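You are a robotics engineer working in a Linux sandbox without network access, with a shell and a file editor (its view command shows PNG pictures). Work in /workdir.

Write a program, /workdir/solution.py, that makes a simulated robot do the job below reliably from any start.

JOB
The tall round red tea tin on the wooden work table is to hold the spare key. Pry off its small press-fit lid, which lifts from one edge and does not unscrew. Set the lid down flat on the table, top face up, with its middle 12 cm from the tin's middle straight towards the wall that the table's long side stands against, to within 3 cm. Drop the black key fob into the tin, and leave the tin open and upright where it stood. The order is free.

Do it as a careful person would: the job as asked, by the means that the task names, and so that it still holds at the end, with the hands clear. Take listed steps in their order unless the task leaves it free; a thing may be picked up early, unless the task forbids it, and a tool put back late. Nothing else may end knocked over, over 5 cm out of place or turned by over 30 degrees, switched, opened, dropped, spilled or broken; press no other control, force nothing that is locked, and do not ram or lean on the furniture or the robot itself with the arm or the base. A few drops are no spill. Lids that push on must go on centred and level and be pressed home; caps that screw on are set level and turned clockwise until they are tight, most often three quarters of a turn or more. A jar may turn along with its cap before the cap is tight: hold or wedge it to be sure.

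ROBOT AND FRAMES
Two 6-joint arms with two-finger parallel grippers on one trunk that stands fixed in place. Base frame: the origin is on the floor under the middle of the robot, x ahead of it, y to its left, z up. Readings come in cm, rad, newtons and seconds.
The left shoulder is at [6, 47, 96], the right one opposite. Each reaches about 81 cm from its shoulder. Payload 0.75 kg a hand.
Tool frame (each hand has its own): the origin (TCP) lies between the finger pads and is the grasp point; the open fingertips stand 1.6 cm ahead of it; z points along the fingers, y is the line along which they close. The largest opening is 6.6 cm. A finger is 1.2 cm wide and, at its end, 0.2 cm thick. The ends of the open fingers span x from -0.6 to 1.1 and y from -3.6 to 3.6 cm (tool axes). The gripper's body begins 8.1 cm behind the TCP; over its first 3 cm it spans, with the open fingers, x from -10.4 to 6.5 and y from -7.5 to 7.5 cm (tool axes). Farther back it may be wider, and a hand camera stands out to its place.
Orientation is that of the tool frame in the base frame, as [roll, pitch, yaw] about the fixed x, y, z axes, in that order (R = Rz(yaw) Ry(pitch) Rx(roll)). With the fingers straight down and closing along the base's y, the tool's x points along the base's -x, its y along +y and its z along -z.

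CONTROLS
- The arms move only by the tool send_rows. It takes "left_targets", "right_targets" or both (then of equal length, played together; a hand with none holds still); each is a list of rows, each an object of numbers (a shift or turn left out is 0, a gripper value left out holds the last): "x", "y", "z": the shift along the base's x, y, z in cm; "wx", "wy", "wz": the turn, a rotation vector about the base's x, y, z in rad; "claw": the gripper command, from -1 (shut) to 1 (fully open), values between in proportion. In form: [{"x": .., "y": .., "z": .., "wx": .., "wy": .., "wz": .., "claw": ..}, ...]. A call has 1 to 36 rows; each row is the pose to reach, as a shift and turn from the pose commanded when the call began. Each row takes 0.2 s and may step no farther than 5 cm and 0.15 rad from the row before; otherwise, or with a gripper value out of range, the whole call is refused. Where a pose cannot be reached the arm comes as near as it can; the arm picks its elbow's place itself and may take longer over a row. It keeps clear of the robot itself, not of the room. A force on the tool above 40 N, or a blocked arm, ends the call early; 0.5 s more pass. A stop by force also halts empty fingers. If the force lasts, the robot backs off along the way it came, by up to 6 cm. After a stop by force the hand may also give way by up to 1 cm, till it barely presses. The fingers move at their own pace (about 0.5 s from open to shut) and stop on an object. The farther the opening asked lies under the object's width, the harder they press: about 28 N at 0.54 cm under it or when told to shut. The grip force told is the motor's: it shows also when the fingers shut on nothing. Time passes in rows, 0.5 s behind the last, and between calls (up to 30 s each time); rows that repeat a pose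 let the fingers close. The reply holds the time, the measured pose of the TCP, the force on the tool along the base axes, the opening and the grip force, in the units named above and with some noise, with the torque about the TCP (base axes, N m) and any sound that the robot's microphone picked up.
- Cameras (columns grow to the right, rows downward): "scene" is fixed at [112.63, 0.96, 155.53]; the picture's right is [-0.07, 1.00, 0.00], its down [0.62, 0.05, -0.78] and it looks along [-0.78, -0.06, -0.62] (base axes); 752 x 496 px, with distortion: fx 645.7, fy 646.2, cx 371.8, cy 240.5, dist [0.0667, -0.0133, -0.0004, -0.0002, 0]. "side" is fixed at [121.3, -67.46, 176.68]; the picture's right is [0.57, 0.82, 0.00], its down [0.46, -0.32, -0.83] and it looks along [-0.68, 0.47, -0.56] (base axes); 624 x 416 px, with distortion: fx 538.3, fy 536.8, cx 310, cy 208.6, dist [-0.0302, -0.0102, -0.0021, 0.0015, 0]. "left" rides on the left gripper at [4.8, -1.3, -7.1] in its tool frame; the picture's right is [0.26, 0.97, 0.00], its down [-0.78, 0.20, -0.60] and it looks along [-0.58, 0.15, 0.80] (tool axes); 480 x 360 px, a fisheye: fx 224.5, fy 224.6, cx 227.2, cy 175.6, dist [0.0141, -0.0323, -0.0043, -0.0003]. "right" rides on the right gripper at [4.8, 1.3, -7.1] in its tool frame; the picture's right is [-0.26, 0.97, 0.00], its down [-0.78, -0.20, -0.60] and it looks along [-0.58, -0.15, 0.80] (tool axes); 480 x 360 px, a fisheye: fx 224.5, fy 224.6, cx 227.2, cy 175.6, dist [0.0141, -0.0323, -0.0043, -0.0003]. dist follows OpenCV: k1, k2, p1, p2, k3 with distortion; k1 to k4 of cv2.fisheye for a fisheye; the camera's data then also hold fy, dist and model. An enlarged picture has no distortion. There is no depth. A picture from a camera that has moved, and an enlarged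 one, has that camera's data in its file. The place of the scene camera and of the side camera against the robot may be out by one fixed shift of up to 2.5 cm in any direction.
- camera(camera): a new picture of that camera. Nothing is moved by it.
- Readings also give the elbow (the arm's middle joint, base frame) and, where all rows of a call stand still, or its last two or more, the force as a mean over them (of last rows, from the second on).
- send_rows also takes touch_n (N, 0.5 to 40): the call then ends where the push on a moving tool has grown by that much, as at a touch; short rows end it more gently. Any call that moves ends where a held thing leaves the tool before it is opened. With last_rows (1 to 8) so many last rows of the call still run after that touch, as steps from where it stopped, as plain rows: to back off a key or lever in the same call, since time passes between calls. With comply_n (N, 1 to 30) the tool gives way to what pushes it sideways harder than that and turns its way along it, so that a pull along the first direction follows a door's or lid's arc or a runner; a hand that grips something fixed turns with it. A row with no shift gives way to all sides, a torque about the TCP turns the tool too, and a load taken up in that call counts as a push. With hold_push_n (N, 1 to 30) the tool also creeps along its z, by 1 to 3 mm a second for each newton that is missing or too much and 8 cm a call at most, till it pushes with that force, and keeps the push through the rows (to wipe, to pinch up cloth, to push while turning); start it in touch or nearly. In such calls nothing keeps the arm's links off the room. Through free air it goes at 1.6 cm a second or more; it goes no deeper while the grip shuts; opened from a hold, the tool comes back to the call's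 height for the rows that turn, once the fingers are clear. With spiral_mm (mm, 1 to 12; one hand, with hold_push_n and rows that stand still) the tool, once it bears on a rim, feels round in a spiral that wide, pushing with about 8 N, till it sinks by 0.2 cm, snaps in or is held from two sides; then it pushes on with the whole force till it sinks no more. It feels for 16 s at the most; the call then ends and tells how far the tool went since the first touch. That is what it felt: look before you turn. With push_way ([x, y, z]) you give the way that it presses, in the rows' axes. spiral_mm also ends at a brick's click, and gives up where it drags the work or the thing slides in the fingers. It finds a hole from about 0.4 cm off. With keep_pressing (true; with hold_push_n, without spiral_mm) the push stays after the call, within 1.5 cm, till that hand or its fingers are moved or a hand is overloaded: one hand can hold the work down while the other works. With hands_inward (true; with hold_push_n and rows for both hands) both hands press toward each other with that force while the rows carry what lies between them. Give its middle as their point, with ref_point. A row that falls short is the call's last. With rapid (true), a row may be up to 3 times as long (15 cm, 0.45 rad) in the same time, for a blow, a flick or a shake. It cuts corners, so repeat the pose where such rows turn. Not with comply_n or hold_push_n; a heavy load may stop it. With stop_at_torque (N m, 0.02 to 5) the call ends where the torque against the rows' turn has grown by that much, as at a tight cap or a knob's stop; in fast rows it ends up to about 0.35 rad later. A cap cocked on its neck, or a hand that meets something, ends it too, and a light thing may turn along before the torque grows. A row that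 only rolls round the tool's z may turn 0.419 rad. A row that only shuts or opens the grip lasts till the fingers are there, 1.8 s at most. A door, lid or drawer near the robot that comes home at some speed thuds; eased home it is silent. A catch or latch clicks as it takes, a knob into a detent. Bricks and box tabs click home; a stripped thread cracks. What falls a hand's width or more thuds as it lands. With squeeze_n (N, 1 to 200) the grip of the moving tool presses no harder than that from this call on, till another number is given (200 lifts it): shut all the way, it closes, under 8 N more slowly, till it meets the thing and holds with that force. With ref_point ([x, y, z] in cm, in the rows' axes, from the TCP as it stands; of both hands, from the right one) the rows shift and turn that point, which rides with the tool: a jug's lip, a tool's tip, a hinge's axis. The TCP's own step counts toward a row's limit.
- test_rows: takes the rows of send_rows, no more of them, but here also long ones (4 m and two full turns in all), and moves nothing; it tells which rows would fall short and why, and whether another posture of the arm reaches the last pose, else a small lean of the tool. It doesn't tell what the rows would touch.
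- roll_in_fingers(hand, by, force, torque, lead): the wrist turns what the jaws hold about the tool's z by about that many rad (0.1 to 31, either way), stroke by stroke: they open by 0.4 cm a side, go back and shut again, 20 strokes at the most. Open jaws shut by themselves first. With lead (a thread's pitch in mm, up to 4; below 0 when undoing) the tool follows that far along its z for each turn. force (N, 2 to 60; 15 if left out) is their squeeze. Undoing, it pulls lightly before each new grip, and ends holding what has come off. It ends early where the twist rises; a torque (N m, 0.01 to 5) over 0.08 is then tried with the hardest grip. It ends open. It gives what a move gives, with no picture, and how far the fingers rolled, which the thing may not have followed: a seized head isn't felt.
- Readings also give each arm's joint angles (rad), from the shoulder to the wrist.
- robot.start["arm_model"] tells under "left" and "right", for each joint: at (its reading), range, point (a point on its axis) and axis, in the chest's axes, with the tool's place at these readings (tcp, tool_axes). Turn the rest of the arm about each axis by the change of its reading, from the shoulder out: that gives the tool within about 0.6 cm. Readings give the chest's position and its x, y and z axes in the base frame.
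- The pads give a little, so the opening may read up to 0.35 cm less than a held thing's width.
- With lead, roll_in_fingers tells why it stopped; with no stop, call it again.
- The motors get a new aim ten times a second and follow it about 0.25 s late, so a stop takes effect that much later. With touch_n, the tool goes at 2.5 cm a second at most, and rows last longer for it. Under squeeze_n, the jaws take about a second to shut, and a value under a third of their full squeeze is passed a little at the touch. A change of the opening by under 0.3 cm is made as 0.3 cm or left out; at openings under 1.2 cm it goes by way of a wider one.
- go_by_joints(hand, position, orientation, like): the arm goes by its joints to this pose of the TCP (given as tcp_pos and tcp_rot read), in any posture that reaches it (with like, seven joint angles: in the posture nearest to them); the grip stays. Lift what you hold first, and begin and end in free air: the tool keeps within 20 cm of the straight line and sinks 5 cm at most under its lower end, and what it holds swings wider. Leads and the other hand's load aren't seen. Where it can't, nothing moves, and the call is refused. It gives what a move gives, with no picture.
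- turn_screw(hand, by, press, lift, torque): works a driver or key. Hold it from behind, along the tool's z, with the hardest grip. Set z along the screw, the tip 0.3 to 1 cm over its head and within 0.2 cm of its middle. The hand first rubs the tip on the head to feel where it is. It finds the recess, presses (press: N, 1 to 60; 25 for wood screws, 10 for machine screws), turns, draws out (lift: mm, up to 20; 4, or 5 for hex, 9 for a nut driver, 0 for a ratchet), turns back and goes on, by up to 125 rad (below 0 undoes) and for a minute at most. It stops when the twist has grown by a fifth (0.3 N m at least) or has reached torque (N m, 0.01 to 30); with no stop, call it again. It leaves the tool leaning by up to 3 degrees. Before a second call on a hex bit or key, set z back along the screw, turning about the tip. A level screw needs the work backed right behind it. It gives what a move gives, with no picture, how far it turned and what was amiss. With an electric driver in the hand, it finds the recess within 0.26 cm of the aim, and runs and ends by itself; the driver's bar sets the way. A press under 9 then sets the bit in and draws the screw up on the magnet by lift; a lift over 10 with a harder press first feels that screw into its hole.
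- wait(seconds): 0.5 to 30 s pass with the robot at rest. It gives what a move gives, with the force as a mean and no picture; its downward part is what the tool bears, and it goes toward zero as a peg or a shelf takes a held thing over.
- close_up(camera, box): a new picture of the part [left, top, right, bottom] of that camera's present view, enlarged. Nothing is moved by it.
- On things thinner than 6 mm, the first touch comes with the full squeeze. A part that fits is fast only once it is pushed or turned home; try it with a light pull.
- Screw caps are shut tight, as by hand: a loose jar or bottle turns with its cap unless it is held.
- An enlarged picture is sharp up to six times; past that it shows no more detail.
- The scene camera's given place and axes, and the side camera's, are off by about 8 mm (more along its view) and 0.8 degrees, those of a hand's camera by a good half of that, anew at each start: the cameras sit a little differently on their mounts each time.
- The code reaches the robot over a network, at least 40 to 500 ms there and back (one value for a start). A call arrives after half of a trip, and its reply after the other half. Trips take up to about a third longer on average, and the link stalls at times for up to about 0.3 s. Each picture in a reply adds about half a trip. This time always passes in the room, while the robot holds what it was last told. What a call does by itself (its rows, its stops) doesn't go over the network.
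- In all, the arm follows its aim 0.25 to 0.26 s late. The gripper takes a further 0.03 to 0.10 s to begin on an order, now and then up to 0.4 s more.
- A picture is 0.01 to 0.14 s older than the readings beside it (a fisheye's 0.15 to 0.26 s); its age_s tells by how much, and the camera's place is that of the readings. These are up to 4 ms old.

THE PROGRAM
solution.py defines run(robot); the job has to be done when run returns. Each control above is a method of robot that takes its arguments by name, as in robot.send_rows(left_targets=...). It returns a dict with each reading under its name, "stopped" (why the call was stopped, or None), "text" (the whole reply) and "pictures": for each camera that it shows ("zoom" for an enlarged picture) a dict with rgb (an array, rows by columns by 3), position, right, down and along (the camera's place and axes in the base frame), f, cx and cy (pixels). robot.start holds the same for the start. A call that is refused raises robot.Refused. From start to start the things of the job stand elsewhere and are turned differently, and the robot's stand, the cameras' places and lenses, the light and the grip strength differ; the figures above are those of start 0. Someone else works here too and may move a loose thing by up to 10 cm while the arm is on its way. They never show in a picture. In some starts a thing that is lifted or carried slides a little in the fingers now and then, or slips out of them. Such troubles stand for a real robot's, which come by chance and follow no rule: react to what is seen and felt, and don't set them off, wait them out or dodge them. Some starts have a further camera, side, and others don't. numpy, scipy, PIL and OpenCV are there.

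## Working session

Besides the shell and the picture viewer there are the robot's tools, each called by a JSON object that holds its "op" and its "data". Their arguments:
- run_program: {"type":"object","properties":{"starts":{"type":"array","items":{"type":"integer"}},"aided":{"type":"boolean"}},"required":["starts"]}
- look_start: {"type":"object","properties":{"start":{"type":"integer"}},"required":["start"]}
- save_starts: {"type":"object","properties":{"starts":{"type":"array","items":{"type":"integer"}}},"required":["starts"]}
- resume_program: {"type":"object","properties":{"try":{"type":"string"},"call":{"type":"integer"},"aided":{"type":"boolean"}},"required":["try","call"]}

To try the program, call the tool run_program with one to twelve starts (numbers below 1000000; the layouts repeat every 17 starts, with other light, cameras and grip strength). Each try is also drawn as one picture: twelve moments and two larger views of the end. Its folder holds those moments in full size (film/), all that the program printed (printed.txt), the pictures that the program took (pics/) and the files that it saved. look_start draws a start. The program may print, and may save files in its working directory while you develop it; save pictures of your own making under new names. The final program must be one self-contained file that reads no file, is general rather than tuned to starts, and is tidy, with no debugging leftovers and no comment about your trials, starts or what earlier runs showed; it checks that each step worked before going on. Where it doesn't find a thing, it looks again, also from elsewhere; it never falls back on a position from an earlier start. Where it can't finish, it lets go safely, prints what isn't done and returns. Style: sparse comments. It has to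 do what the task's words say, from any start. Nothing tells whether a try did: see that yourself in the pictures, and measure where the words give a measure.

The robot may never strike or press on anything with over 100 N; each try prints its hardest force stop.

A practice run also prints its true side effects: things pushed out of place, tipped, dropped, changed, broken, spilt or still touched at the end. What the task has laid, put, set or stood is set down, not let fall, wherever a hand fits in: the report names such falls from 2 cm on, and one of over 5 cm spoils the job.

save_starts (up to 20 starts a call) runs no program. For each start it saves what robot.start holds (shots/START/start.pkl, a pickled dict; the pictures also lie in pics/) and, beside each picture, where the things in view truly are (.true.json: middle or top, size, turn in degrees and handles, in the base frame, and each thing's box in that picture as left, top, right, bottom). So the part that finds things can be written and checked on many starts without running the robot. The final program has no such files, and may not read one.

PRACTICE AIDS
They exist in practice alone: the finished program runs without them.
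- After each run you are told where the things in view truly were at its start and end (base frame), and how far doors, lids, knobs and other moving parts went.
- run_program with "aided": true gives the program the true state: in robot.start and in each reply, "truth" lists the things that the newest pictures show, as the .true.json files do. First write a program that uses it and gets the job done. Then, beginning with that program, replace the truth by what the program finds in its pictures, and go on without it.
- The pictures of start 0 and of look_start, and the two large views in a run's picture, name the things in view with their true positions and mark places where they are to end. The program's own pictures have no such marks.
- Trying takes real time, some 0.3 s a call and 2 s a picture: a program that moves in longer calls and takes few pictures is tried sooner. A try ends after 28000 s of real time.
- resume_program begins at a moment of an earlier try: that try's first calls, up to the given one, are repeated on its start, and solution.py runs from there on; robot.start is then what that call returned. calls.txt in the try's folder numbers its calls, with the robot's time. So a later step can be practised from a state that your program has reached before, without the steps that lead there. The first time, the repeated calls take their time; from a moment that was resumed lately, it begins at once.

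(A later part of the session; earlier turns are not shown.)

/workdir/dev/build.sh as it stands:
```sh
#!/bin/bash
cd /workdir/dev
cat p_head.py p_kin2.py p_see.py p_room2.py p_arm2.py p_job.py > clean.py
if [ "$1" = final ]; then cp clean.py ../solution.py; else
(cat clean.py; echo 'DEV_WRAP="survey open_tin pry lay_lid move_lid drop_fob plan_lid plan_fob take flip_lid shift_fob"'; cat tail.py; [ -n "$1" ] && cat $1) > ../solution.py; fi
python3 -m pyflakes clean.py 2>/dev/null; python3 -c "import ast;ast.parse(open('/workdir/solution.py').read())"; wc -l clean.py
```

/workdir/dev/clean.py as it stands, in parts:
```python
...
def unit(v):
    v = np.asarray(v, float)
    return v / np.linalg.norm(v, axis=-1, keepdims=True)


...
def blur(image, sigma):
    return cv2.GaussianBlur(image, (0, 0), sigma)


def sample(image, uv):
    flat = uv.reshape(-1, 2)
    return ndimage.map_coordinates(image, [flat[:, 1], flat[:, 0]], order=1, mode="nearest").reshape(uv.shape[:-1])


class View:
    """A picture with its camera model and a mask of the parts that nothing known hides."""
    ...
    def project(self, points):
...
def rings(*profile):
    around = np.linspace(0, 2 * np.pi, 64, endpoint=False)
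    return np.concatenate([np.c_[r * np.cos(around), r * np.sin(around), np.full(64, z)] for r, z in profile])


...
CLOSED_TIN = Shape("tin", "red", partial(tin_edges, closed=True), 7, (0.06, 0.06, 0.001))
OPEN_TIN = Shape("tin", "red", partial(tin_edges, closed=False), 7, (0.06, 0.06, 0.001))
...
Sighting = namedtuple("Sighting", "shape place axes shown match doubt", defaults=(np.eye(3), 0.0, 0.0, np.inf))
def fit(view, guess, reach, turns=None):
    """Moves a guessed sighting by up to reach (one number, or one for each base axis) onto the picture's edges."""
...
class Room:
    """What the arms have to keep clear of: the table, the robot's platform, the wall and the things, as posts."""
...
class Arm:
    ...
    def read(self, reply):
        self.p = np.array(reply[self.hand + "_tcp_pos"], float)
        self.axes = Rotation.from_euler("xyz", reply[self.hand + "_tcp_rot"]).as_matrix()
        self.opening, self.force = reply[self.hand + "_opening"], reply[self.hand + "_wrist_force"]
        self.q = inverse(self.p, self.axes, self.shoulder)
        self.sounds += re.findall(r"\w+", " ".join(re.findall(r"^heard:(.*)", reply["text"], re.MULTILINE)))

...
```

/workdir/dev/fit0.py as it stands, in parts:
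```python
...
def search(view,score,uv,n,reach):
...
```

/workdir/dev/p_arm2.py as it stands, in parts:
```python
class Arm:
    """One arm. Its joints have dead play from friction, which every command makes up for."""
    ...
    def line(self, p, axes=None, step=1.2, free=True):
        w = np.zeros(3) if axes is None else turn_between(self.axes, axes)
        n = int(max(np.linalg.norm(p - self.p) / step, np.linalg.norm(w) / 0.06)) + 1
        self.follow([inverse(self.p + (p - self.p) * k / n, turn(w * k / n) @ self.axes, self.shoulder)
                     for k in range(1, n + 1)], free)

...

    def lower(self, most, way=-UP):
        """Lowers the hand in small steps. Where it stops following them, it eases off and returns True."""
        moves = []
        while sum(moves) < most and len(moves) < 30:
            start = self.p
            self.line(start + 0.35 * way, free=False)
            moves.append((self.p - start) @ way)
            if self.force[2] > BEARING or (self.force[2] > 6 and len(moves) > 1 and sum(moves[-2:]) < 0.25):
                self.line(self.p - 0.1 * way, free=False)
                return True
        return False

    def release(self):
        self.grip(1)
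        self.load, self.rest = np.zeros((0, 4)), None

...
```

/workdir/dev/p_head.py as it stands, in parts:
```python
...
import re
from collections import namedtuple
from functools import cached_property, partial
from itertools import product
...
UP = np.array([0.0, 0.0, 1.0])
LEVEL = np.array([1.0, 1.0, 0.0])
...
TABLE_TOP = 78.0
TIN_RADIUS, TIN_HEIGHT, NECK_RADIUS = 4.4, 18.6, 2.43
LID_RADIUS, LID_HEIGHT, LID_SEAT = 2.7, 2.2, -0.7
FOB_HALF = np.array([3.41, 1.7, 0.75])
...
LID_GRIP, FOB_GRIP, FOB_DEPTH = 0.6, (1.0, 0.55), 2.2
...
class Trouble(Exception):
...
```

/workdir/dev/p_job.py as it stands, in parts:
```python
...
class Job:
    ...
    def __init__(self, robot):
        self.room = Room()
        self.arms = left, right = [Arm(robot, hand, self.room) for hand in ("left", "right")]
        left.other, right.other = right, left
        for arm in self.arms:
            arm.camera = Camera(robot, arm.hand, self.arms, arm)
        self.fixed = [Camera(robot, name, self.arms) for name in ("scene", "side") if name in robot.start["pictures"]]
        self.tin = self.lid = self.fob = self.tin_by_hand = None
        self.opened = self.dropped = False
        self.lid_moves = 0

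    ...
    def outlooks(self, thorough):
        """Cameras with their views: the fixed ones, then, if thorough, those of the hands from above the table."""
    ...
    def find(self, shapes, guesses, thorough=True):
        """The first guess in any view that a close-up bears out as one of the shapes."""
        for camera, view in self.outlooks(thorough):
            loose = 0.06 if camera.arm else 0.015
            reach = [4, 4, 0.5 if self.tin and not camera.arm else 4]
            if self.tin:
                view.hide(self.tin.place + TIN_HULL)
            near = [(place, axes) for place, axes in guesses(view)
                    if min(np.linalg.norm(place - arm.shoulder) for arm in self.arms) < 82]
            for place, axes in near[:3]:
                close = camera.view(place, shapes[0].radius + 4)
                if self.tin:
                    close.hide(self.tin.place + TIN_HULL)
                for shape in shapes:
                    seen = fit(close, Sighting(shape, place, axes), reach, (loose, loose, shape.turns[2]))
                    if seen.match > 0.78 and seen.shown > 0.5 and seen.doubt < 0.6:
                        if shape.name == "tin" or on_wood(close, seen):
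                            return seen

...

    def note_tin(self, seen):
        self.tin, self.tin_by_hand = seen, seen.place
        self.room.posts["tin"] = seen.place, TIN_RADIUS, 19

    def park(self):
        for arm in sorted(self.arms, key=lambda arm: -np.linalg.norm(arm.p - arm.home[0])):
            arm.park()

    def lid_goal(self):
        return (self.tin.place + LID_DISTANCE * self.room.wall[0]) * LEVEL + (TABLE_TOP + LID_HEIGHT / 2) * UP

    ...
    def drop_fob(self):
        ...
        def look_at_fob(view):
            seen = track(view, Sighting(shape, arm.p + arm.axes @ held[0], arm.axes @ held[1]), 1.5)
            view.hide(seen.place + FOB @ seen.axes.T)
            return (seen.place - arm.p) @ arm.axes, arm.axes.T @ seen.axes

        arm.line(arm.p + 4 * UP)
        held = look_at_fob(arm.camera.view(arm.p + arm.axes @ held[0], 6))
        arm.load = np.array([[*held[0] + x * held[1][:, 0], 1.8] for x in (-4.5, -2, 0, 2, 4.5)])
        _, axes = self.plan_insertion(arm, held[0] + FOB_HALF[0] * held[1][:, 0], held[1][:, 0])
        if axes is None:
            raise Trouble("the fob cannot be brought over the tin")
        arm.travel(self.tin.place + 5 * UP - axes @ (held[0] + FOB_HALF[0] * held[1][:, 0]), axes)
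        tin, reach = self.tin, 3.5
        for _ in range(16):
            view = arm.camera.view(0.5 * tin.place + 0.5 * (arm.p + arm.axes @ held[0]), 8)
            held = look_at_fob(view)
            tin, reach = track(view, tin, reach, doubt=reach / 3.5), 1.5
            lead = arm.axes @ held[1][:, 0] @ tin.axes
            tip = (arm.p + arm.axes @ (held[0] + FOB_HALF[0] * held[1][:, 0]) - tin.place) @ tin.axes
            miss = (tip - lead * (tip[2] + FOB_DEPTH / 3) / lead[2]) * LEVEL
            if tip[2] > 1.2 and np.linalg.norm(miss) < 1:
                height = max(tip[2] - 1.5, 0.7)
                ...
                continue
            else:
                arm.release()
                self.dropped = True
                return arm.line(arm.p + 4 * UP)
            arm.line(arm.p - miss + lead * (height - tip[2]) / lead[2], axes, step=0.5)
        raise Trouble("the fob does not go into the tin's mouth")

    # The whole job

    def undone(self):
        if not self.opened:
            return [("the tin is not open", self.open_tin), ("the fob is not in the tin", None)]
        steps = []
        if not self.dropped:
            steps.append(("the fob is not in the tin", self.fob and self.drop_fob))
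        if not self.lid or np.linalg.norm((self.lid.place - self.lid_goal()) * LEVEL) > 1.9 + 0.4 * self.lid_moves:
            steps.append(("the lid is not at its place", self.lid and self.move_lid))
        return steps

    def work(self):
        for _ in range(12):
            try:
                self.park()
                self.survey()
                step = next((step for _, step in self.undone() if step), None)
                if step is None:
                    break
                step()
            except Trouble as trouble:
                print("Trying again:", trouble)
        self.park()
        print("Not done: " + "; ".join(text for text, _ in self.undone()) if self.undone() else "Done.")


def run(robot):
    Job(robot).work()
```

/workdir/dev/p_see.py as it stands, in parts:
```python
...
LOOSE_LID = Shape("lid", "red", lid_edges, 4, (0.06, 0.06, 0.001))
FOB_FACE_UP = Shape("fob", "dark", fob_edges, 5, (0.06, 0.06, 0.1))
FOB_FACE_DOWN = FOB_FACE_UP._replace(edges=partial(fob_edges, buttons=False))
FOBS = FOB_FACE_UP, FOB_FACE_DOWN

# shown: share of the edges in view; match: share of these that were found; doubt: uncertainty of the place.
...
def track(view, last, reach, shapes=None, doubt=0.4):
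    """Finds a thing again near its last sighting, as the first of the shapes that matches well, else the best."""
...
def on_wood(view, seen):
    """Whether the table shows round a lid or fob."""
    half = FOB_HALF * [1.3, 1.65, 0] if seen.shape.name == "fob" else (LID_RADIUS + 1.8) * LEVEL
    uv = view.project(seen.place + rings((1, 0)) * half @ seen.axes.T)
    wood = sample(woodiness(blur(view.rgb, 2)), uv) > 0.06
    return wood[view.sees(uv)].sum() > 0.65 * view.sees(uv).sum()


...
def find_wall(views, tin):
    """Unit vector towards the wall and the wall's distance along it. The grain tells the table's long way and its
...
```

```bash
cd /workdir; for r in runs/01[4-7]*; do echo $r $(grep "survey ->" $r/log.txt | sed 's/.*tin \(\[[^]]*\]\).*fob \(\[[^]]*\]\|None\).*/T\1F\2/' | tr -s ' ' | head -3); grep -h "Trying" $r/printed.txt | cut -c1-150; done
```

```text
runs/014_start17 T[57.5 17.09 96.57]F[48.24 1.3 78.72] T[55.91 18.01 96.83]F[46.28 2.21 78.76] T[56.22 17.99 97.07]FNone
runs/014_start18 T[56.84 10.75 95.61]F[37.91 5.37 78.53] T[56.33 12. 95.85]F[37.12 6.67 78.54] T[56.62 11.83 96.07]FNone
runs/014_start20 T[35.14 23.26 97.41]F[36.6 9.26 78.57] T[35.69 22.19 96.77]F[37.24 7.44 78.6 ] T[35.89 21.98 96.89]F[37.37 7.51 78.63]
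Trying again: the fob is not where it was
runs/014_start21 T[57.61 21.54 97.17]F[33.69 -0.14 78.84] T[59.44 22.08 97.42]F[35.29 0.37 78.86] T[59.67 21.34 97.62]F[70.08 0.61 78.78]
Trying again: neither arm can take the fob to the tin
Trying again: neither arm can take the fob to the tin
Trying again: neither arm can take the fob to the tin
Trying again: neither arm can take the fob to the tin
Trying again: neither arm can take the fob to the tin
Trying again: neither arm can take the fob to the tin
Trying again: neither arm can take the fob to the tin
Trying again: neither arm can take the fob to the tin
runs/014_start22 T[55.09 10.32 95.26]F[50.84 -0.58 78.38] T[52.68 9.07 95.51]F[48.25 -1.67 78.41] T[53.03 8.77 95.78]FNone
runs/014_start27 T[57.48 2.38 95.77]F[ 43.65 -18.2 78.3 ] T[56.34 5.38 96.11]F[ 42.05 -17.35 78.42] T[56.52 4.9 96.49]F[ 42.2 -17.79 78.7 ]
Trying again: the right arm stopped: stopped in row 1 (right hand): the force on the tool passed its limit at 40 N (the readings are from after the st
Trying again: the right arm stopped: stopped in row 1 (right hand): the force on the tool passed its limit at 40 N (the readings are from after the st
Trying again: the right arm stopped: stopped in row 1 (right hand): the force on the tool passed its limit at 40 N (the readings are from after the st
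Trying again: the right arm stopped: stopped in row 1 (right hand): the force on the tool passed its limit at 40 N (the readings are from after the st
Trying again: the right arm stopped: stopped in row 1 (right hand): the force on the tool passed its limit at 40 N (the readings are from after the st
Trying again: the right arm stopped: stopped in row 1 (right hand): the force on the tool passed its limit at 40 N (the readings are from after the st
Trying again: the right arm stopped: stopped in row 1 (right hand): the force on the tool passed its limit at 47 N (the readings are from after the st
Trying again: the right arm stopped: stopped in row 1 (right hand): the force on the tool passed its limit at 40 N (the readings are from after the st
Trying again: the right arm stopped: stopped in row 1 (right hand): the force on the tool passed its limit at 40 N (the readings are from after the st
Trying again: the right arm stopped: stopped in row 1 (right hand): the force on the tool passed its limit at 45 N (the readings are from after the st
Trying again: the right arm stopped: stopped in row 1 (right hand): the force on the tool passed its limit at 40 N (the readings are from after the st
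runs/015_start21
runs/016_start18 T[56.63 10.97 96.6 ]F[36.82 6.17 78.59] T[56.42 11.77 96.6 ]F[36.43 7.07 78.57] T[56.57 11.66 96.6 ]FNone
runs/016_start21 T[57.68 21.51 96.6 ]F[34.64 -0.33 78.4 ] T[59.73 22.01 96.6 ]F[36.44 0.2 78.4 ] T[59.71 22.03 96.6 ]FNone
runs/016_start23 T[34.91 22.75 96.6 ]F[31.97 11.9 78.57] T[32.92 22.92 96.6 ]F[29.9 12.32 78.57] T[32.93 22.96 96.6 ]F[ 36.52 -19.04 78.78]
Trying again: the fob is not where it was
Trying again: the fob is not where it was
Trying again: the fob is not where it was
Trying again: the fob is not where it was
Trying again: the fob is not where it was
Trying again: the fob is not where it was
Trying again: the fob is not where it was
Trying again: the fob is not where it was
Trying again: the fob is not where it was
Trying again: the fob is not where it was
runs/016_start24 T[33.12 29.82 96.6 ]F[28.44 11.27 78.54] T[33.54 31.11 96.6 ]F[28.89 12.64 78.48] T[33.44 31.17 96.6 ]F[63.26 43.76 78.83]
Trying again: the fingers have missed the fob
runs/016_start25 T[36.6 21.36 96.6 ]F[42.4 7.49 78.34] T[38.35 19.2 96.6 ]F[44.3 5.28 78.34] T[38.44 19.21 96.6 ]FNone
runs/016_start26 T[40.05 12.59 96.6 ]F[25.22 -1.82 78.66] T[42.08 13.66 96.6 ]F[26.78 -0.69 78.65] T[42.1 13.66 96.6 ]FNone
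runs/016_start27 T[57.45 2.46 96.6 ]F[ 43.28 -17.54 78.46] T[55.62 2.94 96.6 ]F[ 41.93 -16.75 78.45] T[55.6 3.12 96.6 ]FNone
runs/016_start28 T[44.4 17.93 96.6 ]F[51.55 0.39 78.69] T[44.59 20.01 96.6 ]F[51.12 2.42 78.57] T[44.64 20.04 96.6 ]FNone
runs/017_start29 T[63.75 15.39 96.6 ]F[47.17 -4.33 78.59] T[61.63 17.27 96.6 ]F[44.95 -2.66 78.58] T[61.63 17.27 96.6 ]FNone
runs/017_start30 T[37.31 14.74 96.6 ]F[35.1 4.35 78.43] T[37.57 12.53 96.6 ]F[35.59 1.99 78.42] T[37.57 12.52 96.6 ]FNone
runs/017_start31 T[40.57 24.81 96.6 ]F[33.87 10.57 78.71] T[42.13 25.15 96.6 ]F[35.54 11.06 78.71] T[42.15 25.15 96.6 ]FNone
runs/017_start32 T[49.6 22.84 96.6 ]F[25.14 8.06 78.68] T[52.54 23.19 96.6 ]F[28.12 8.37 78.68] T[52.55 23.09 96.6 ]FNone
runs/017_start33 T[44.75 1.03 96.6 ]F[ 36.2 -14.32 78.3 ] T[42.21 0.1 96.6 ]F[ 33.39 -15.2 78.3 ] T[42.19 0.1 96.6 ]F[ 33.19 -15.43 78.31]
Trying again: the right arm stopped: stopped in row 4 (right hand): the held thing left the tool; the commanded pose is now the measured one
Trying again: the right arm stopped: stopped in row 4 (right hand): the held thing left the tool; the commanded pose is now the measured one
runs/017_start36 T[41.51 13.87 96.6 ]F[35.24 -1.41 78.57] T[41.97 12.38 96.6 ]F[35.75 -2.95 78.55] T[41.96 12.35 96.6 ]F[35.71 -3.13 78.55]
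Trying again: the fob does not go into the tin's mouth
runs/017_start40 T[33.62 23.55 96.6 ]F[30.47 12.76 78.51] T[32.78 23.13 96.6 ]F[29.64 12.41 78.5 ] T[32.75 23.14 96.6 ]FNone
runs/017_start41 T[34.41 29.54 96.6 ]F[29.55 11.3 78.43] T[34.08 31.07 96.6 ]F[28.88 12.99 78.39] T[34.09 31.06 96.6 ]F[29.05 12.66 78.39]
Trying again: the left arm stopped: stopped in row 4 (left hand): the held thing left the tool; the commanded pose is now the measured one
```

```bash
cd /workdir; ls runs/017_start30/pics | head -30 | tr '\n' ' '; cat runs/017_start30/pics/004_*.json; cat > dev/t_open.py <<'E'
import sys,json,glob,re,numpy as np
sys.path.insert(0,'/workdir/dev')
from clean import *
from PIL import Image
def load(f):
    d=json.load(open(f[:-4]+'.json')); d['rgb']=np.array(Image.open(f).convert('RGB')); return d
for r in sorted(glob.glob('/workdir/runs/01[67]*')):
    ls=open(r+'/log.txt').read().split('\n'); opened=False; out=[]; cams=set()
    for i,l in enumerate(ls):
        if l.endswith('set_down') and not opened: opened=True; cams=set()
        m=re.match(r" *(\d+).*pic close_up \{'camera': '(scene|side)'",l)
        if m and 'fit tin' in ls[i+1] and m[2] not in cams:
            cams.add(m[2])
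            f=glob.glob(r+'/pics/%03d_*.png'%int(m[1]))
            if not f: continue
            d=load(f[0])
            if 'f' not in d: d['f']=d['fx']
            v=View(d); p=np.array(re.search(r'fit tin \[([^]]*)\]',ls[i+1])[1].split(),float)
            s=[fit(v,Sighting(sh,p),4,(.015,.015,.001)) for sh in (OPEN_TIN,CLOSED_TIN)]
            b=s[0]; R=blur(v.rgb[...,0],1)
            a,c=(np.median(sample(R,v.project(b.place+rings(x)))) for x in ((1.2,0),(3.5,-2.4)))
            out.append('%s %s o%.2f c%.2f r%.2f'%('OPEN' if opened else 'shut',m[2][:2],s[0].match,s[1].match,a/c))
    print(r[-11:],' | '.join(out))
E
python3 dev/t_open.py
```

```text
000_left.json 000_left.png 000_right.json 000_right.png 000_scene.json 000_scene.png 000_side.json 000_side.png 002_scene.json 002_scene.png 003_scene.json 003_scene.png 004_zoom.json 004_zoom.png 005_zoom.json 005_zoom.png 006_scene.json 006_scene.png 007_side.json 007_side.png 008_zoom.json 008_zoom.png 009_side.json 009_side.png 010_left.json 010_left.png 011_left.json 011_left.png 012_right.json 012_right.png {"position": [82.72, -9.41, 167.37], "right": [-0.0362, 0.9993, 0.0], "down": [0.752, 0.0273, -0.6586], "along": [-0.6582, -0.0239, -0.7525], "f": 1988.9, "cx": -243.0, "cy": -72.1, "age_s": 0.076}016_start18 shut sc o0.72 c1.00 r1.12 | shut si o0.75 c1.00 r1.13
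016_start21 shut sc o0.71 c1.00 r1.14 | shut si o0.73 c1.00 r1.27 | OPEN si o0.95 c0.79 r0.33
016_start23 shut sc o0.80 c0.99 r1.35 | shut si o0.71 c1.00 r1.07
016_start24 shut sc o0.71 c1.00 r1.03 | shut si o0.79 c1.00 r1.23
016_start25 shut sc o0.75 c1.00 r1.07 | shut si o0.75 c1.00 r1.07
016_start26 shut sc o0.72 c1.00 r1.08 | shut si o0.73 c1.00 r1.28
016_start27 shut sc o0.75 c1.00 r1.11 | shut si o0.52 c0.67 r1.32
016_start28 shut sc o0.70 c1.00 r1.07 | shut si o0.84 c0.99 r1.36 | OPEN si o0.90 c0.78 r0.49
017_start29 shut sc o0.71 c1.00 r1.13 | shut si o0.76 c1.00 r1.12
017_start30 shut sc o0.71 c1.00 r1.07 | shut si o0.73 c0.99 r1.15
017_start31 shut sc o0.70 c1.00 r1.08 | shut si o0.78 c1.00 r1.06
017_start32 shut sc o0.70 c1.00 r1.10 | shut si o0.74 c1.00 r1.10
017_start33 shut sc o0.77 c1.00 r1.05 | shut si o0.06 c0.09 r1.00
017_start36 shut sc o0.70 c1.00 r1.07 | shut si o0.76 c1.00 r1.08
017_start40 shut sc o0.73 c1.00 r1.04 | shut si o0.75 c1.00 r1.04
017_start41 shut sc o0.71 c1.00 r1.08 | shut si o0.76 c1.00 r1.03
```

```bash
cd /workdir/dev; cp p_job.py p_job_v2.py; cp p_arm2.py p_arm2_v2.py; python3 - <<'E'
def sub(f,*pairs):
    s=open(f).read()
    for a,b in pairs:
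        assert s.count(a)==1,(f,a,s.count(a)); s=s.replace(a,b)
    open(f,'w').write(s)
sub('p_head.py',("from collections import namedtuple\n","from collections import Counter, namedtuple\nfrom contextlib import suppress\n"))
sub('p_see.py',("FOBS = FOB_FACE_UP, FOB_FACE_DOWN\n","TINS, FOBS = (CLOSED_TIN, OPEN_TIN), (FOB_FACE_UP, FOB_FACE_DOWN)\n"))
sub('p_arm2.py',
('''    def lower(self, most, way=-UP):
        """Lowers the hand in small steps. Where it stops following them, it eases off and returns True."""
''','''    def lower(self, most, way=-UP, through=None):
        """Lowers the hand in small steps, keeping to the line through a point if one is given.
        Where the hand stops following the steps, it eases off and returns True."""
'''),
('''            self.line(start + 0.35 * way, free=False)
''','''            aim = start if through is None else through + (start - through) @ way * way
            self.line(aim + 0.35 * way, free=False)
'''),
('''    def park(self):
        holding''','''    def let_go(self):
        """Lowers what the hand holds onto whatever lies below."""
        if self.rest is not None:
            any(self.lower(8) for _ in range(5))
            self.release()

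    def park(self):
        holding'''))
s=open('p_job.py').read()
a=s.index("                for shape in shapes:\n                    seen = fit(close"); b=s.index("    def note_tin")
s=s[:a]+'''                fits = [fit(close, Sighting(shape, place, axes), reach, (loose, loose, shape.turns[2])) for shape in shapes]
                for seen in sorted(fits, key=lambda seen: -seen.match):
                    if seen.match > 0.78 and seen.shown > 0.5 and seen.doubt < 0.6:
                        if seen.shape in TINS or on_wood(close, seen):
                            return seen

    def survey(self):
        self.views, self.tin = {}, None
        tin = self.find(TINS, tin_guesses)
        if tin is None:
            raise Trouble("the tin is not to be seen standing on the table")
        if self.tin_by_hand is not None and np.linalg.norm(self.tin_by_hand - tin.place) < 5:
            tin = tin._replace(place=self.tin_by_hand)
        self.tin = Sighting(tin.shape, tin.place * LEVEL + (TABLE_TOP + TIN_HEIGHT) * UP)
        self.views, self.tin_by_hand = {}, None
        self.room.posts = {"tin": (self.tin.place, TIN_RADIUS, 19)}
        for thorough in (False, True):
            if self.room.wall is None:
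                views = [view for _, view in self.outlooks(thorough)] + [arm.camera.view() for arm in self.arms]
                self.room.wall = find_wall(views, self.tin.place)
        if self.room.wall is None:
            raise Trouble("the table's long side is not to be seen")
        self.lid = (self.opened or tin.shape is OPEN_TIN) and self.find([LOOSE_LID], lid_guesses)
        self.opened = bool(self.lid) or (self.opened and tin.shape is OPEN_TIN)
        self.tin = self.tin._replace(shape=OPEN_TIN if self.opened else CLOSED_TIN)
        self.fob = self.find(FOBS, fob_guesses, thorough=not self.dropped)
        if self.lid:
            self.room.posts["lid"] = self.lid.place, LID_RADIUS, LID_HEIGHT
        if self.fob:
            self.dropped = False
            self.room.posts["fob"] = self.fob.place + np.outer([-2, 0, 2], self.fob.axes[:, 0]), 1.8, 1.5
        self.park()

'''+s[b:]
a=s.index("        tin, reach = self.tin, 3.5\n"); b=s.index("    # The whole job")
s=s[:a]+'''        tin, reach, offsets = self.tin, 3.5, [0, 0.3, -0.3, 0, 0.5, -0.5]
        for _ in range(24):
            view = arm.camera.view(0.5 * tin.place + 0.5 * (arm.p + arm.axes @ held[0]), 8)
            held = look_at_fob(view)
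            tin, reach = track(view, tin, reach, doubt=reach / 3.5), 1.5
            lead = unit((arm.axes @ held[1][:, 0] @ tin.axes @ axes * [1, 0, 1]) @ axes.T)
            tip = (arm.p + arm.axes @ (held[0] + FOB_HALF[0] * held[1][:, 0]) - tin.place) @ tin.axes
            miss = tip - lead * tip[2] / lead[2] - offsets[0] * axes[:, 1] * LEVEL
            if tip[2] > 1.4 and np.linalg.norm(miss) < 1:
                height = max(tip[2] - 1.5, 0.9)
            elif np.linalg.norm(miss) > 0.4:
                height = max(tip[2], 2.2)
            elif arm.lower(tip[2] + FOB_DEPTH - 0.2, lead, through=arm.p - miss):
                arm.line(arm.p - 3 * lead)
                offsets.append(offsets.pop(0))
                continue
            else:
                arm.release()
                self.dropped = True
                return arm.line(arm.p + 4 * UP)
            arm.line(arm.p - miss + lead * (height - tip[2]) / lead[2], axes, step=0.5)
        raise Trouble("the fob does not go into the tin's mouth")

'''+s[b:]
a=s.index("    def undone(self):")
s=s[:a]+'''    def undone(self):
        """What is left to do, each with the step that does it, if the things for that have been found."""
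        steps = []
        if not self.opened:
            steps.append(("the tin is not open", self.open_tin))
        if not self.dropped:
            steps.append(("the fob is not in the tin", self.opened and self.fob and self.drop_fob))
        if not self.lid or np.linalg.norm((self.lid.place - self.lid_goal()) * LEVEL) > 1.9 + 0.4 * self.lid_moves:
            steps.append(("the lid is not at its place", self.lid and self.move_lid))
        return steps

    def work(self):
        """Looks at the table and takes the next step, until a look shows that all is done."""
        tries, left = Counter(), ["the tin has not been found"]
        for _ in range(20):
            try:
                self.park()
                self.survey()
                left = [text for text, _ in self.undone()]
                step = next((step for _, step in self.undone() if step and tries[step] < 7), None)
                tries[step] += 1
                if not left or tries[None] > 1:
                    break
                if step:
                    step()
            except self.troubles as trouble:
                print("Trying again:", trouble)
        for arm, action in product(self.arms, (Arm.park, Arm.let_go, Arm.park)):
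            with suppress(*self.troubles):
                action(arm)
        print("Not done: " + "; ".join(left) if left else "Done.")


def run(robot):
    Job(robot).work()
'''
s=s.replace("        self.room = Room()\n        self.arms =","        self.room, self.troubles = Room(), (Trouble, robot.Refused)\n        self.arms =")
open('p_job.py','w').write(s)
E
./build.sh
```

```text
1026 clean.py
```

{"op": "run_program", "data": {"starts": [42,43,44,45,46,47,48,49,50,51,52,53], "aided": true}}

```text
start 42: the program ran to its end; ended at 163 s after 106 calls; force stops 0; side effects: none; picture: runs/018_start42/film.png
truly, at the start (base frame, cm): round red tea caddy middle [38.7, 19.1, 87.3], turned -180.0 degrees; round red tea caddy lid middle [38.7, 19.1, 95.9], turned -180.0 degrees; work table top [100.0, 35.5, 78.0], turned -180.0 degrees; key fob middle [44.2, 6.6, 78.7], turned 111.0 degrees; round caddy top [38.7, 19.1, 78.4], turned -180.0 degrees
truly, at the end (base frame, cm): round red tea caddy middle [38.8, 19.0, 87.3], turned -180.0 degrees; round red tea caddy lid middle [39.4, 30.7, 79.1], turned 164.0 degrees; work table top [100.0, 35.5, 78.0], turned -180.0 degrees; round caddy top [38.8, 19.0, 78.4], turned -180.0 degrees
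truly, parts that move: bristles turns from -50 (shut) to 50 (open) degrees: -0.9 at the start, -0.9 to -0.9 on the way, -0.9 at the end; bristles turns from -50 (shut) to 50 (open) degrees: 0 at the start, 0 to 0 on the way, 0 at the end; bristles turns from -50 (shut) to 50 (open) degrees: -0.9 at the start, -0.9 to -0.9 on the way, -0.9 at the end; bristles turns from -50 (shut) to 50 (open) degrees: 0 at the start, 0 to 0 on the way, 0 at the end; bristles turns from -50 (shut) to 50 (open) degrees: -0.9 at the start, -0.9 to -0.9 on the way, -0.9 at the end; bristles turns from -50 (shut) to 50 (open) degrees: 0 at the start, 0 to 0 on the way, 0 at the end; left work table drawer slides from 0 (shut) to 330 (open) mm: 0 at the start, 0 to 0 on the way, 0 at the end; bristles turns from -50 (shut) to 50 (open) degrees: -0.9 at the start, -0.9 to -0.9 on the way, -0.9 at the end
Done.

start 43: the program ran to its end; ended at 149 s after 106 calls; force stops 0; side effects: none; picture: runs/018_start43/film.png
truly, at the start (base frame, cm): round red tea caddy middle [41.5, 13.7, 87.3], turned -180.0 degrees; round red tea caddy lid middle [41.5, 13.7, 95.9], turned -180.0 degrees; work table top [100.0, 40.5, 78.0], turned -180.0 degrees; key fob middle [28.6, -0.6, 78.7], turned 8.0 degrees; round caddy top [41.5, 13.7, 78.4], turned -180.0 degrees
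truly, at the end (base frame, cm): round red tea caddy middle [41.8, 13.6, 87.3], turned -178.0 degrees; round red tea caddy lid middle [41.7, 25.7, 79.1], turned 150.0 degrees; work table top [100.0, 40.5, 78.0], turned -180.0 degrees; key fob middle [41.9, 13.3, 81.2], turned -30.0 degrees; round caddy top [41.8, 13.6, 78.4], turned -178.0 degrees
truly, parts that move: bristles turns from -50 (shut) to 50 (open) degrees: -0.9 at the start, -0.9 to -0.9 on the way, -0.9 at the end; bristles turns from -50 (shut) to 50 (open) degrees: 0 at the start, 0 to 0 on the way, 0 at the end; left work table drawer slides from 0 (shut) to 330 (open) mm: 0 at the start, 0 to 0 on the way, 0 at the end; bristles turns from -50 (shut) to 50 (open) degrees: -0.9 at the start, -0.9 to -0.9 on the way, -0.9 at the end; bristles turns from -50 (shut) to 50 (open) degrees: 0 at the start, 0 to 0 on the way, 0 at the end; bristles turns from -50 (shut) to 50 (open) degrees: -0.9 at the start, -0.9 to -0.9 on the way, -0.9 at the end; bristles turns from -50 (shut) to 50 (open) degrees: 0 at the start, 0 to 0 on the way, 0 at the end; bristles turns from -50 (shut) to 50 (open) degrees: -0.9 at the start, -0.9 to -0.9 on the way, -0.9 at the end
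Done.

start 44: the program ran to its end; ended at 180 s after 136 calls; force stops 0; side effects: none; picture: runs/018_start44/film.png
truly, at the start (base frame, cm): round red tea caddy middle [55.8, 2.6, 87.3], turned 135.0 degrees; round red tea caddy lid middle [55.8, 2.6, 95.9], turned 135.0 degrees; work table top [117.0, -24.4, 78.0], turned 135.0 degrees; key fob middle [43.0, -17.5, 78.7], turned -4.0 degrees
truly, at the end (base frame, cm): round red tea caddy middle [55.9, 2.5, 87.3], turned 135.0 degrees; round red tea caddy lid middle [63.8, 10.8, 79.1], turned 139.0 degrees; work table top [117.0, -24.4, 78.0], turned 135.0 degrees; key fob middle [55.7, 2.8, 81.3], turned 96.0 degrees; round caddy top [55.9, 2.5, 78.4], turned 135.0 degrees
truly, parts that move: bristles turns from -50 (shut) to 50 (open) degrees: -0.9 at the start, -0.9 to -0.9 on the way, -0.9 at the end; bristles turns from -50 (shut) to 50 (open) degrees: 0 at the start, 0 to 0 on the way, 0 at the end; left work table drawer slides from 0 (shut) to 330 (open) mm: 0 at the start, 0 to 0 on the way, 0 at the end; bristles turns from -50 (shut) to 50 (open) degrees: -0.9 at the start, -0.9 to -0.9 on the way, -0.9 at the end; bristles turns from -50 (shut) to 50 (open) degrees: 0 at the start, 0 to 0 on the way, 0 at the end; bristles turns from -50 (shut) to 50 (open) degrees: -0.9 at the start, -0.9 to -0.9 on the way, -0.9 at the end; bristles turns from -50 (shut) to 50 (open) degrees: -0.9 at the start, -0.9 to -0.9 on the way, -0.9 at the end; bristles turns from -50 (shut) to 50 (open) degrees: 0 at the start, 0 to 0 on the way, 0 at the end
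Trying again: the fob is not where it was
Done.

start 45: the program ran to its end; ended at 139 s after 112 calls; force stops 0; side effects: none; picture: runs/018_start45/film.png
truly, at the start (base frame, cm): round red tea caddy middle [43.6, 20.7, 87.3], turned -180.0 degrees; round red tea caddy lid middle [43.6, 20.7, 95.9], turned -180.0 degrees; work table top [105.0, 35.5, 78.0], turned -180.0 degrees; key fob middle [49.9, 4.3, 78.7], turned 106.0 degrees; round caddy top [43.6, 20.7, 78.4], turned -180.0 degrees
truly, at the end (base frame, cm): round red tea caddy middle [43.9, 20.3, 87.3], turned 175.0 degrees; round red tea caddy lid middle [43.6, 31.9, 79.1], turned 155.0 degrees; work table top [105.0, 35.5, 78.0], turned -180.0 degrees; key fob middle [46.1, 20.5, 83.1], turned -7.0 degrees; round caddy top [43.9, 20.3, 78.4], turned 175.0 degrees
truly, parts that move: bristles turns from -50 (shut) to 50 (open) degrees: -0.9 at the start, -0.9 to -0.9 on the way, -0.9 at the end; bristles turns from -50 (shut) to 50 (open) degrees: 0 at the start, 0 to 0 on the way, 0 at the end; bristles turns from -50 (shut) to 50 (open) degrees: -0.9 at the start, -0.9 to -0.9 on the way, -0.9 at the end; bristles turns from -50 (shut) to 50 (open) degrees: 0 at the start, 0 to 0 on the way, 0 at the end; bristles turns from -50 (shut) to 50 (open) degrees: -0.9 at the start, -0.9 to -0.9 on the way, -0.9 at the end; bristles turns from -50 (shut) to 50 (open) degrees: 0 at the start, 0 to 0 on the way, 0 at the end; left work table drawer slides from 0 (shut) to 330 (open) mm: 0 at the start, 0 to 0 on the way, 0 at the end; bristles turns from -50 (shut) to 50 (open) degrees: -0.9 at the start, -0.9 to -0.9 on the way, -0.9 at the end
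Done.

start 46: the program ran to its end; ended at 627 s after 377 calls; force stops 1, the hardest at 40 N; side effects: none; picture: runs/018_start46/film.png
truly, at the start (base frame, cm): round red tea caddy middle [61.5, 17.0, 87.3], turned -180.0 degrees; round red tea caddy lid middle [61.5, 17.0, 95.9], turned -180.0 degrees; work table top [105.0, 40.5, 78.0], turned -180.0 degrees; key fob middle [46.6, -3.1, 78.7], turned -12.0 degrees; round caddy top [61.5, 17.0, 78.4], turned -180.0 degrees
truly, at the end (base frame, cm): round red tea caddy middle [61.5, 16.9, 87.3], turned -177.0 degrees; round red tea caddy lid middle [61.5, 29.4, 79.1], turned 107.0 degrees; work table top [105.0, 40.5, 78.0], turned -180.0 degrees; key fob middle [45.1, -4.1, 78.7], turned 5.0 degrees; round caddy top [61.5, 16.9, 78.4], turned -177.0 degrees
truly, parts that move: bristles turns from -50 (shut) to 50 (open) degrees: -0.9 at the start, -0.9 to -0.9 on the way, -0.9 at the end; bristles turns from -50 (shut) to 50 (open) degrees: 0 at the start, 0 to 0 on the way, 0 at the end; bristles turns from -50 (shut) to 50 (open) degrees: -0.9 at the start, -0.9 to -0.9 on the way, -0.9 at the end; bristles turns from -50 (shut) to 50 (open) degrees: 0 at the start, 0 to 0 on the way, 0 at the end; left work table drawer slides from 0 (shut) to 330 (open) mm: 0 at the start, 0 to 0 on the way, 0 at the end; bristles turns from -50 (shut) to 50 (open) degrees: -0.9 at the start, -0.9 to -0.9 on the way, -0.9 at the end; bristles turns from -50 (shut) to 50 (open) degrees: 0 at the start, 0 to 0 on the way, 0 at the end; bristles turns from -50 (shut) to 50 (open) degrees: -0.9 at the start, -0.9 to -0.9 on the way, -0.9 at the end
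Trying again: the left arm stopped: stopped in row 8 (left hand): the held thing left the tool; the commanded pose is now the measured one
Trying again: row 1 steps farther than a row can; nothing moved
Trying again: the left arm stopped: stopped in row 5 (left hand): the held thing left the tool; the commanded pose is now the measured one
Trying again: row 1 steps farther than a row can; nothing moved
Trying again: the left arm stopped: stopped in row 9 (left hand): the force on the tool passed its limit at 40 N (the readings are from after the stop); the commanded pose is now the measured one
Trying again: row 1 steps farther than a row can; nothing moved
Trying again: row 1 steps farther than a row can; nothing moved
Trying again: row 1 steps farther than a row can; nothing moved
Trying again: row 1 steps farther than a row can; nothing moved
Not done: the fob is not in the tin

start 47: the program ran to its end; ended at 149 s after 108 calls; force stops 0; side effects: none; picture: runs/018_start47/film.png
truly, at the start (base frame, cm): round red tea caddy middle [38.0, 12.3, 87.3], turned -180.0 degrees; round red tea caddy lid middle [38.0, 12.3, 95.9], turned -180.0 degrees; work table top [100.0, 35.5, 78.0], turned -180.0 degrees; key fob middle [34.6, 1.1, 78.7], turned -152.0 degrees; round caddy top [38.0, 12.3, 78.4], turned -180.0 degrees
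truly, at the end (base frame, cm): round red tea caddy middle [38.2, 11.9, 87.3], turned 180.0 degrees; round red tea caddy lid middle [37.9, 24.1, 79.1], turned 168.0 degrees; work table top [100.0, 35.5, 78.0], turned -180.0 degrees; key fob middle [38.3, 11.0, 83.1], turned -20.0 degrees; round caddy top [38.2, 11.9, 78.4], turned 180.0 degrees
truly, parts that move: bristles turns from -50 (shut) to 50 (open) degrees: -0.9 at the start, -0.9 to -0.9 on the way, -0.9 at the end; bristles turns from -50 (shut) to 50 (open) degrees: 0 at the start, 0 to 0 on the way, 0 at the end; bristles turns from -50 (shut) to 50 (open) degrees: -0.9 at the start, -0.9 to -0.9 on the way, -0.9 at the end; bristles turns from -50 (shut) to 50 (open) degrees: 0 at the start, 0 to 0 on the way, 0 at the end; left work table drawer slides from 0 (shut) to 330 (open) mm: 0 at the start, 0 to 0 on the way, 0 at the end; bristles turns from -50 (shut) to 50 (open) degrees: -0.9 at the start, -0.9 to -0.9 on the way, -0.9 at the end; bristles turns from -50 (shut) to 50 (open) degrees: 0 at the start, 0 to 0 on the way, 0 at the end; bristles turns from -50 (shut) to 50 (open) degrees: -0.9 at the start, -0.9 to -0.9 on the way, -0.9 at the end
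Done.

start 48: the program ran to its end; ended at 121 s after 106 calls; force stops 0; side effects: none; picture: runs/018_start48/film.png
truly, at the start (base frame, cm): round red tea caddy middle [42.2, 25.6, 87.3], turned -180.0 degrees; round red tea caddy lid middle [42.2, 25.6, 95.9], turned -180.0 degrees; work table top [100.0, 40.5, 78.0], turned -180.0 degrees; key fob middle [34.3, 12.0, 78.7], turned 155.0 degrees; round caddy top [42.2, 25.6, 78.4], turned -180.0 degrees
truly, at the end (base frame, cm): round red tea caddy middle [42.1, 25.6, 87.3], turned 180.0 degrees; round red tea caddy lid middle [41.6, 37.5, 79.1], turned 173.0 degrees; work table top [100.0, 40.5, 78.0], turned -180.0 degrees; key fob middle [42.4, 25.4, 81.2], turned -49.0 degrees; round caddy top [42.1, 25.6, 78.4], turned 180.0 degrees
truly, parts that move: bristles turns from -50 (shut) to 50 (open) degrees: -0.9 at the start, -0.9 to -0.9 on the way, -0.9 at the end; bristles turns from -50 (shut) to 50 (open) degrees: 0 at the start, 0 to 0 on the way, 0 at the end; bristles turns from -50 (shut) to 50 (open) degrees: -0.9 at the start, -0.9 to -0.9 on the way, -0.9 at the end; bristles turns from -50 (shut) to 50 (open) degrees: 0 at the start, 0 to 0 on the way, 0 at the end; bristles turns from -50 (shut) to 50 (open) degrees: -0.9 at the start, -0.9 to -0.9 on the way, -0.9 at the end; bristles turns from -50 (shut) to 50 (open) degrees: 0 at the start, 0 to 0 on the way, 0 at the end; left work table drawer slides from 0 (shut) to 330 (open) mm: 0 at the start, 0 to 0 on the way, 0 at the end; bristles turns from -50 (shut) to 50 (open) degrees: -0.9 at the start, -0.9 to -0.9 on the way, -0.9 at the end
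Done.

start 49: the program ran to its end; ended at 114 s after 106 calls; force stops 0; side effects: none; picture: runs/018_start49/film.png
truly, at the start (base frame, cm): round red tea caddy middle [52.8, 23.1, 87.3], turned -180.0 degrees; round red tea caddy lid middle [52.8, 23.1, 95.9], turned -180.0 degrees; work table top [100.0, 35.5, 78.0], turned -180.0 degrees; key fob middle [29.3, 6.7, 78.7], turned -79.0 degrees; round caddy top [52.8, 23.1, 78.4], turned -180.0 degrees
truly, at the end (base frame, cm): round red tea caddy middle [52.8, 23.1, 87.3], turned 180.0 degrees; round red tea caddy lid middle [52.8, 35.5, 79.1], turned 163.0 degrees; work table top [100.0, 35.5, 78.0], turned -180.0 degrees; key fob middle [52.6, 23.1, 83.1], turned -11.0 degrees; round caddy top [52.8, 23.1, 78.4], turned 180.0 degrees
truly, parts that move: bristles turns from -50 (shut) to 50 (open) degrees: -0.9 at the start, -0.9 to -0.9 on the way, -0.9 at the end; bristles turns from -50 (shut) to 50 (open) degrees: 0 at the start, 0 to 0 on the way, 0 at the end; bristles turns from -50 (shut) to 50 (open) degrees: -0.9 at the start, -0.9 to -0.9 on the way, -0.9 at the end; bristles turns from -50 (shut) to 50 (open) degrees: 0 at the start, 0 to 0 on the way, 0 at the end; bristles turns from -50 (shut) to 50 (open) degrees: -0.9 at the start, -0.9 to -0.9 on the way, -0.9 at the end; bristles turns from -50 (shut) to 50 (open) degrees: 0 at the start, 0 to 0 on the way, 0 at the end; bristles turns from -50 (shut) to 50 (open) degrees: -0.9 at the start, -0.9 to -0.9 on the way, -0.9 at the end; bristles turns from -50 (shut) to 50 (open) degrees: 0 at the start, 0 to 0 on the way, 0 at the end
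Done.

start 50: the program ran to its end; ended at 164 s after 127 calls; force stops 0; side effects: none; picture: runs/018_start50/film.png
truly, at the start (base frame, cm): round red tea caddy middle [41.9, 0.5, 87.3], turned 135.0 degrees; round red tea caddy lid middle [41.9, 0.5, 95.9], turned 135.0 degrees; work table top [110.0, -31.5, 78.0], turned 135.0 degrees; key fob middle [33.9, -13.7, 78.7], turned 59.0 degrees
truly, at the end (base frame, cm): round red tea caddy middle [42.0, 0.4, 87.3], turned 135.0 degrees; round red tea caddy lid middle [49.1, 9.6, 79.1], turned 114.0 degrees; work table top [110.0, -31.5, 78.0], turned 135.0 degrees; round caddy top [42.0, 0.4, 78.4], turned 135.0 degrees
truly, parts that move: bristles turns from -50 (shut) to 50 (open) degrees: -0.9 at the start, -0.9 to -0.9 on the way, -0.9 at the end; bristles turns from -50 (shut) to 50 (open) degrees: 0 at the start, 0 to 0 on the way, 0 at the end; bristles turns from -50 (shut) to 50 (open) degrees: -0.9 at the start, -0.9 to -0.9 on the way, -0.9 at the end; left work table drawer slides from 0 (shut) to 330 (open) mm: 0 at the start, 0 to 0 on the way, 0 at the end
Done.

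start 51: the program ran to its end; ended at 142 s after 124 calls; force stops 0; side effects: none; picture: runs/018_start51/film.png
truly, at the start (base frame, cm): round red tea caddy middle [55.7, 17.8, 87.3], turned -180.0 degrees; round red tea caddy lid middle [55.7, 17.8, 95.9], turned -180.0 degrees; work table top [105.0, 40.5, 78.0], turned -180.0 degrees; key fob middle [47.1, 1.0, 78.7], turned -63.0 degrees; round caddy top [55.7, 17.8, 78.4], turned -180.0 degrees
truly, at the end (base frame, cm): round red tea caddy middle [55.9, 17.8, 87.3], turned -178.0 degrees; round red tea caddy lid middle [55.4, 29.8, 79.1], turned 148.0 degrees; work table top [105.0, 40.5, 78.0], turned -180.0 degrees; key fob middle [56.0, 18.1, 81.2], turned 33.0 degrees; round caddy top [55.9, 17.8, 78.4], turned -178.0 degrees
truly, parts that move: bristles turns from -50 (shut) to 50 (open) degrees: -0.9 at the start, -0.9 to -0.9 on the way, -0.9 at the end; bristles turns from -50 (shut) to 50 (open) degrees: 0 at the start, 0 to 0 on the way, 0 at the end; bristles turns from -50 (shut) to 50 (open) degrees: -0.9 at the start, -0.9 to -0.9 on the way, -0.9 at the end; bristles turns from -50 (shut) to 50 (open) degrees: 0 at the start, 0 to 0 on the way, 0 at the end; left work table drawer slides from 0 (shut) to 330 (open) mm: 0 at the start, 0 to 0 on the way, 0 at the end; bristles turns from -50 (shut) to 50 (open) degrees: -0.9 at the start, -0.9 to -0.9 on the way, -0.9 at the end; bristles turns from -50 (shut) to 50 (open) degrees: 0 at the start, 0 to 0 on the way, 0 at the end; bristles turns from -50 (shut) to 50 (open) degrees: -0.9 at the start, -0.9 to -0.9 on the way, -0.9 at the end
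Done.

start 52: the program ran to its end; ended at 133 s after 117 calls; force stops 0; side effects: none; picture: runs/018_start52/film.png
truly, at the start (base frame, cm): round red tea caddy middle [56.2, 12.1, 87.3], turned -180.0 degrees; round red tea caddy lid middle [56.2, 12.1, 95.9], turned -180.0 degrees; work table top [100.0, 35.5, 78.0], turned -180.0 degrees; key fob middle [35.3, 7.9, 78.7], turned 145.0 degrees; round caddy top [56.2, 12.1, 78.4], turned -180.0 degrees
truly, at the end (base frame, cm): round red tea caddy middle [56.2, 11.9, 87.3], turned -179.0 degrees; round red tea caddy lid middle [56.6, 24.0, 79.1], turned 155.0 degrees; work table top [100.0, 35.5, 78.0], turned -180.0 degrees; key fob middle [56.2, 9.8, 83.1], turned -18.0 degrees; round caddy top [56.2, 11.9, 78.4], turned -179.0 degrees
truly, parts that move: bristles turns from -50 (shut) to 50 (open) degrees: -0.9 at the start, -0.9 to -0.9 on the way, -0.9 at the end; bristles turns from -50 (shut) to 50 (open) degrees: 0 at the start, 0 to 0 on the way, 0 at the end; left work table drawer slides from 0 (shut) to 330 (open) mm: 0 at the start, 0 to 0 on the way, 0 at the end; bristles turns from -50 (shut) to 50 (open) degrees: -0.9 at the start, -0.9 to -0.9 on the way, -0.9 at the end; bristles turns from -50 (shut) to 50 (open) degrees: 0 at the start, 0 to 0 on the way, 0 at the end; bristles turns from -50 (shut) to 50 (open) degrees: -0.9 at the start, -0.9 to -0.9 on the way, -0.9 at the end; bristles turns from -50 (shut) to 50 (open) degrees: 0 at the start, 0 to 0 on the way, 0 at the end; bristles turns from -50 (shut) to 50 (open) degrees: -0.9 at the start, -0.9 to -0.9 on the way, -0.9 at the end
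Done.

start 53: the program ran to its end; ended at 126 s after 111 calls; force stops 0; side effects: none; picture: runs/018_start53/film.png
truly, at the start (base frame, cm): round red tea caddy middle [42.1, 12.1, 87.3], turned -180.0 degrees; round red tea caddy lid middle [42.1, 12.1, 95.9], turned -180.0 degrees; work table top [100.0, 35.5, 78.0], turned -180.0 degrees; key fob middle [34.8, -3.0, 78.7], turned 172.0 degrees; round caddy top [42.1, 12.1, 78.4], turned -180.0 degrees
truly, at the end (base frame, cm): round red tea caddy middle [42.1, 12.1, 87.3], turned -179.0 degrees; round red tea caddy lid middle [41.7, 24.1, 79.1], turned 166.0 degrees; work table top [100.0, 35.5, 78.0], turned -180.0 degrees; key fob middle [43.9, 11.0, 83.1], turned -26.0 degrees; round caddy top [42.1, 12.1, 78.4], turned -179.0 degrees
truly, parts that move: bristles turns from -50 (shut) to 50 (open) degrees: -0.9 at the start, -0.9 to -0.9 on the way, -0.9 at the end; bristles turns from -50 (shut) to 50 (open) degrees: 0 at the start, 0 to 0 on the way, 0 at the end; left work table drawer slides from 0 (shut) to 330 (open) mm: 0 at the start, 0 to 0 on the way, 0 at the end; bristles turns from -50 (shut) to 50 (open) degrees: -0.9 at the start, -0.9 to -0.9 on the way, -0.9 at the end; bristles turns from -50 (shut) to 50 (open) degrees: 0 at the start, 0 to 0 on the way, 0 at the end; bristles turns from -50 (shut) to 50 (open) degrees: -0.9 at the start, -0.9 to -0.9 on the way, -0.9 at the end; bristles turns from -50 (shut) to 50 (open) degrees: 0 at the start, 0 to 0 on the way, 0 at the end; bristles turns from -50 (shut) to 50 (open) degrees: -0.9 at the start, -0.9 to -0.9 on the way, -0.9 at the end
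Done.
```

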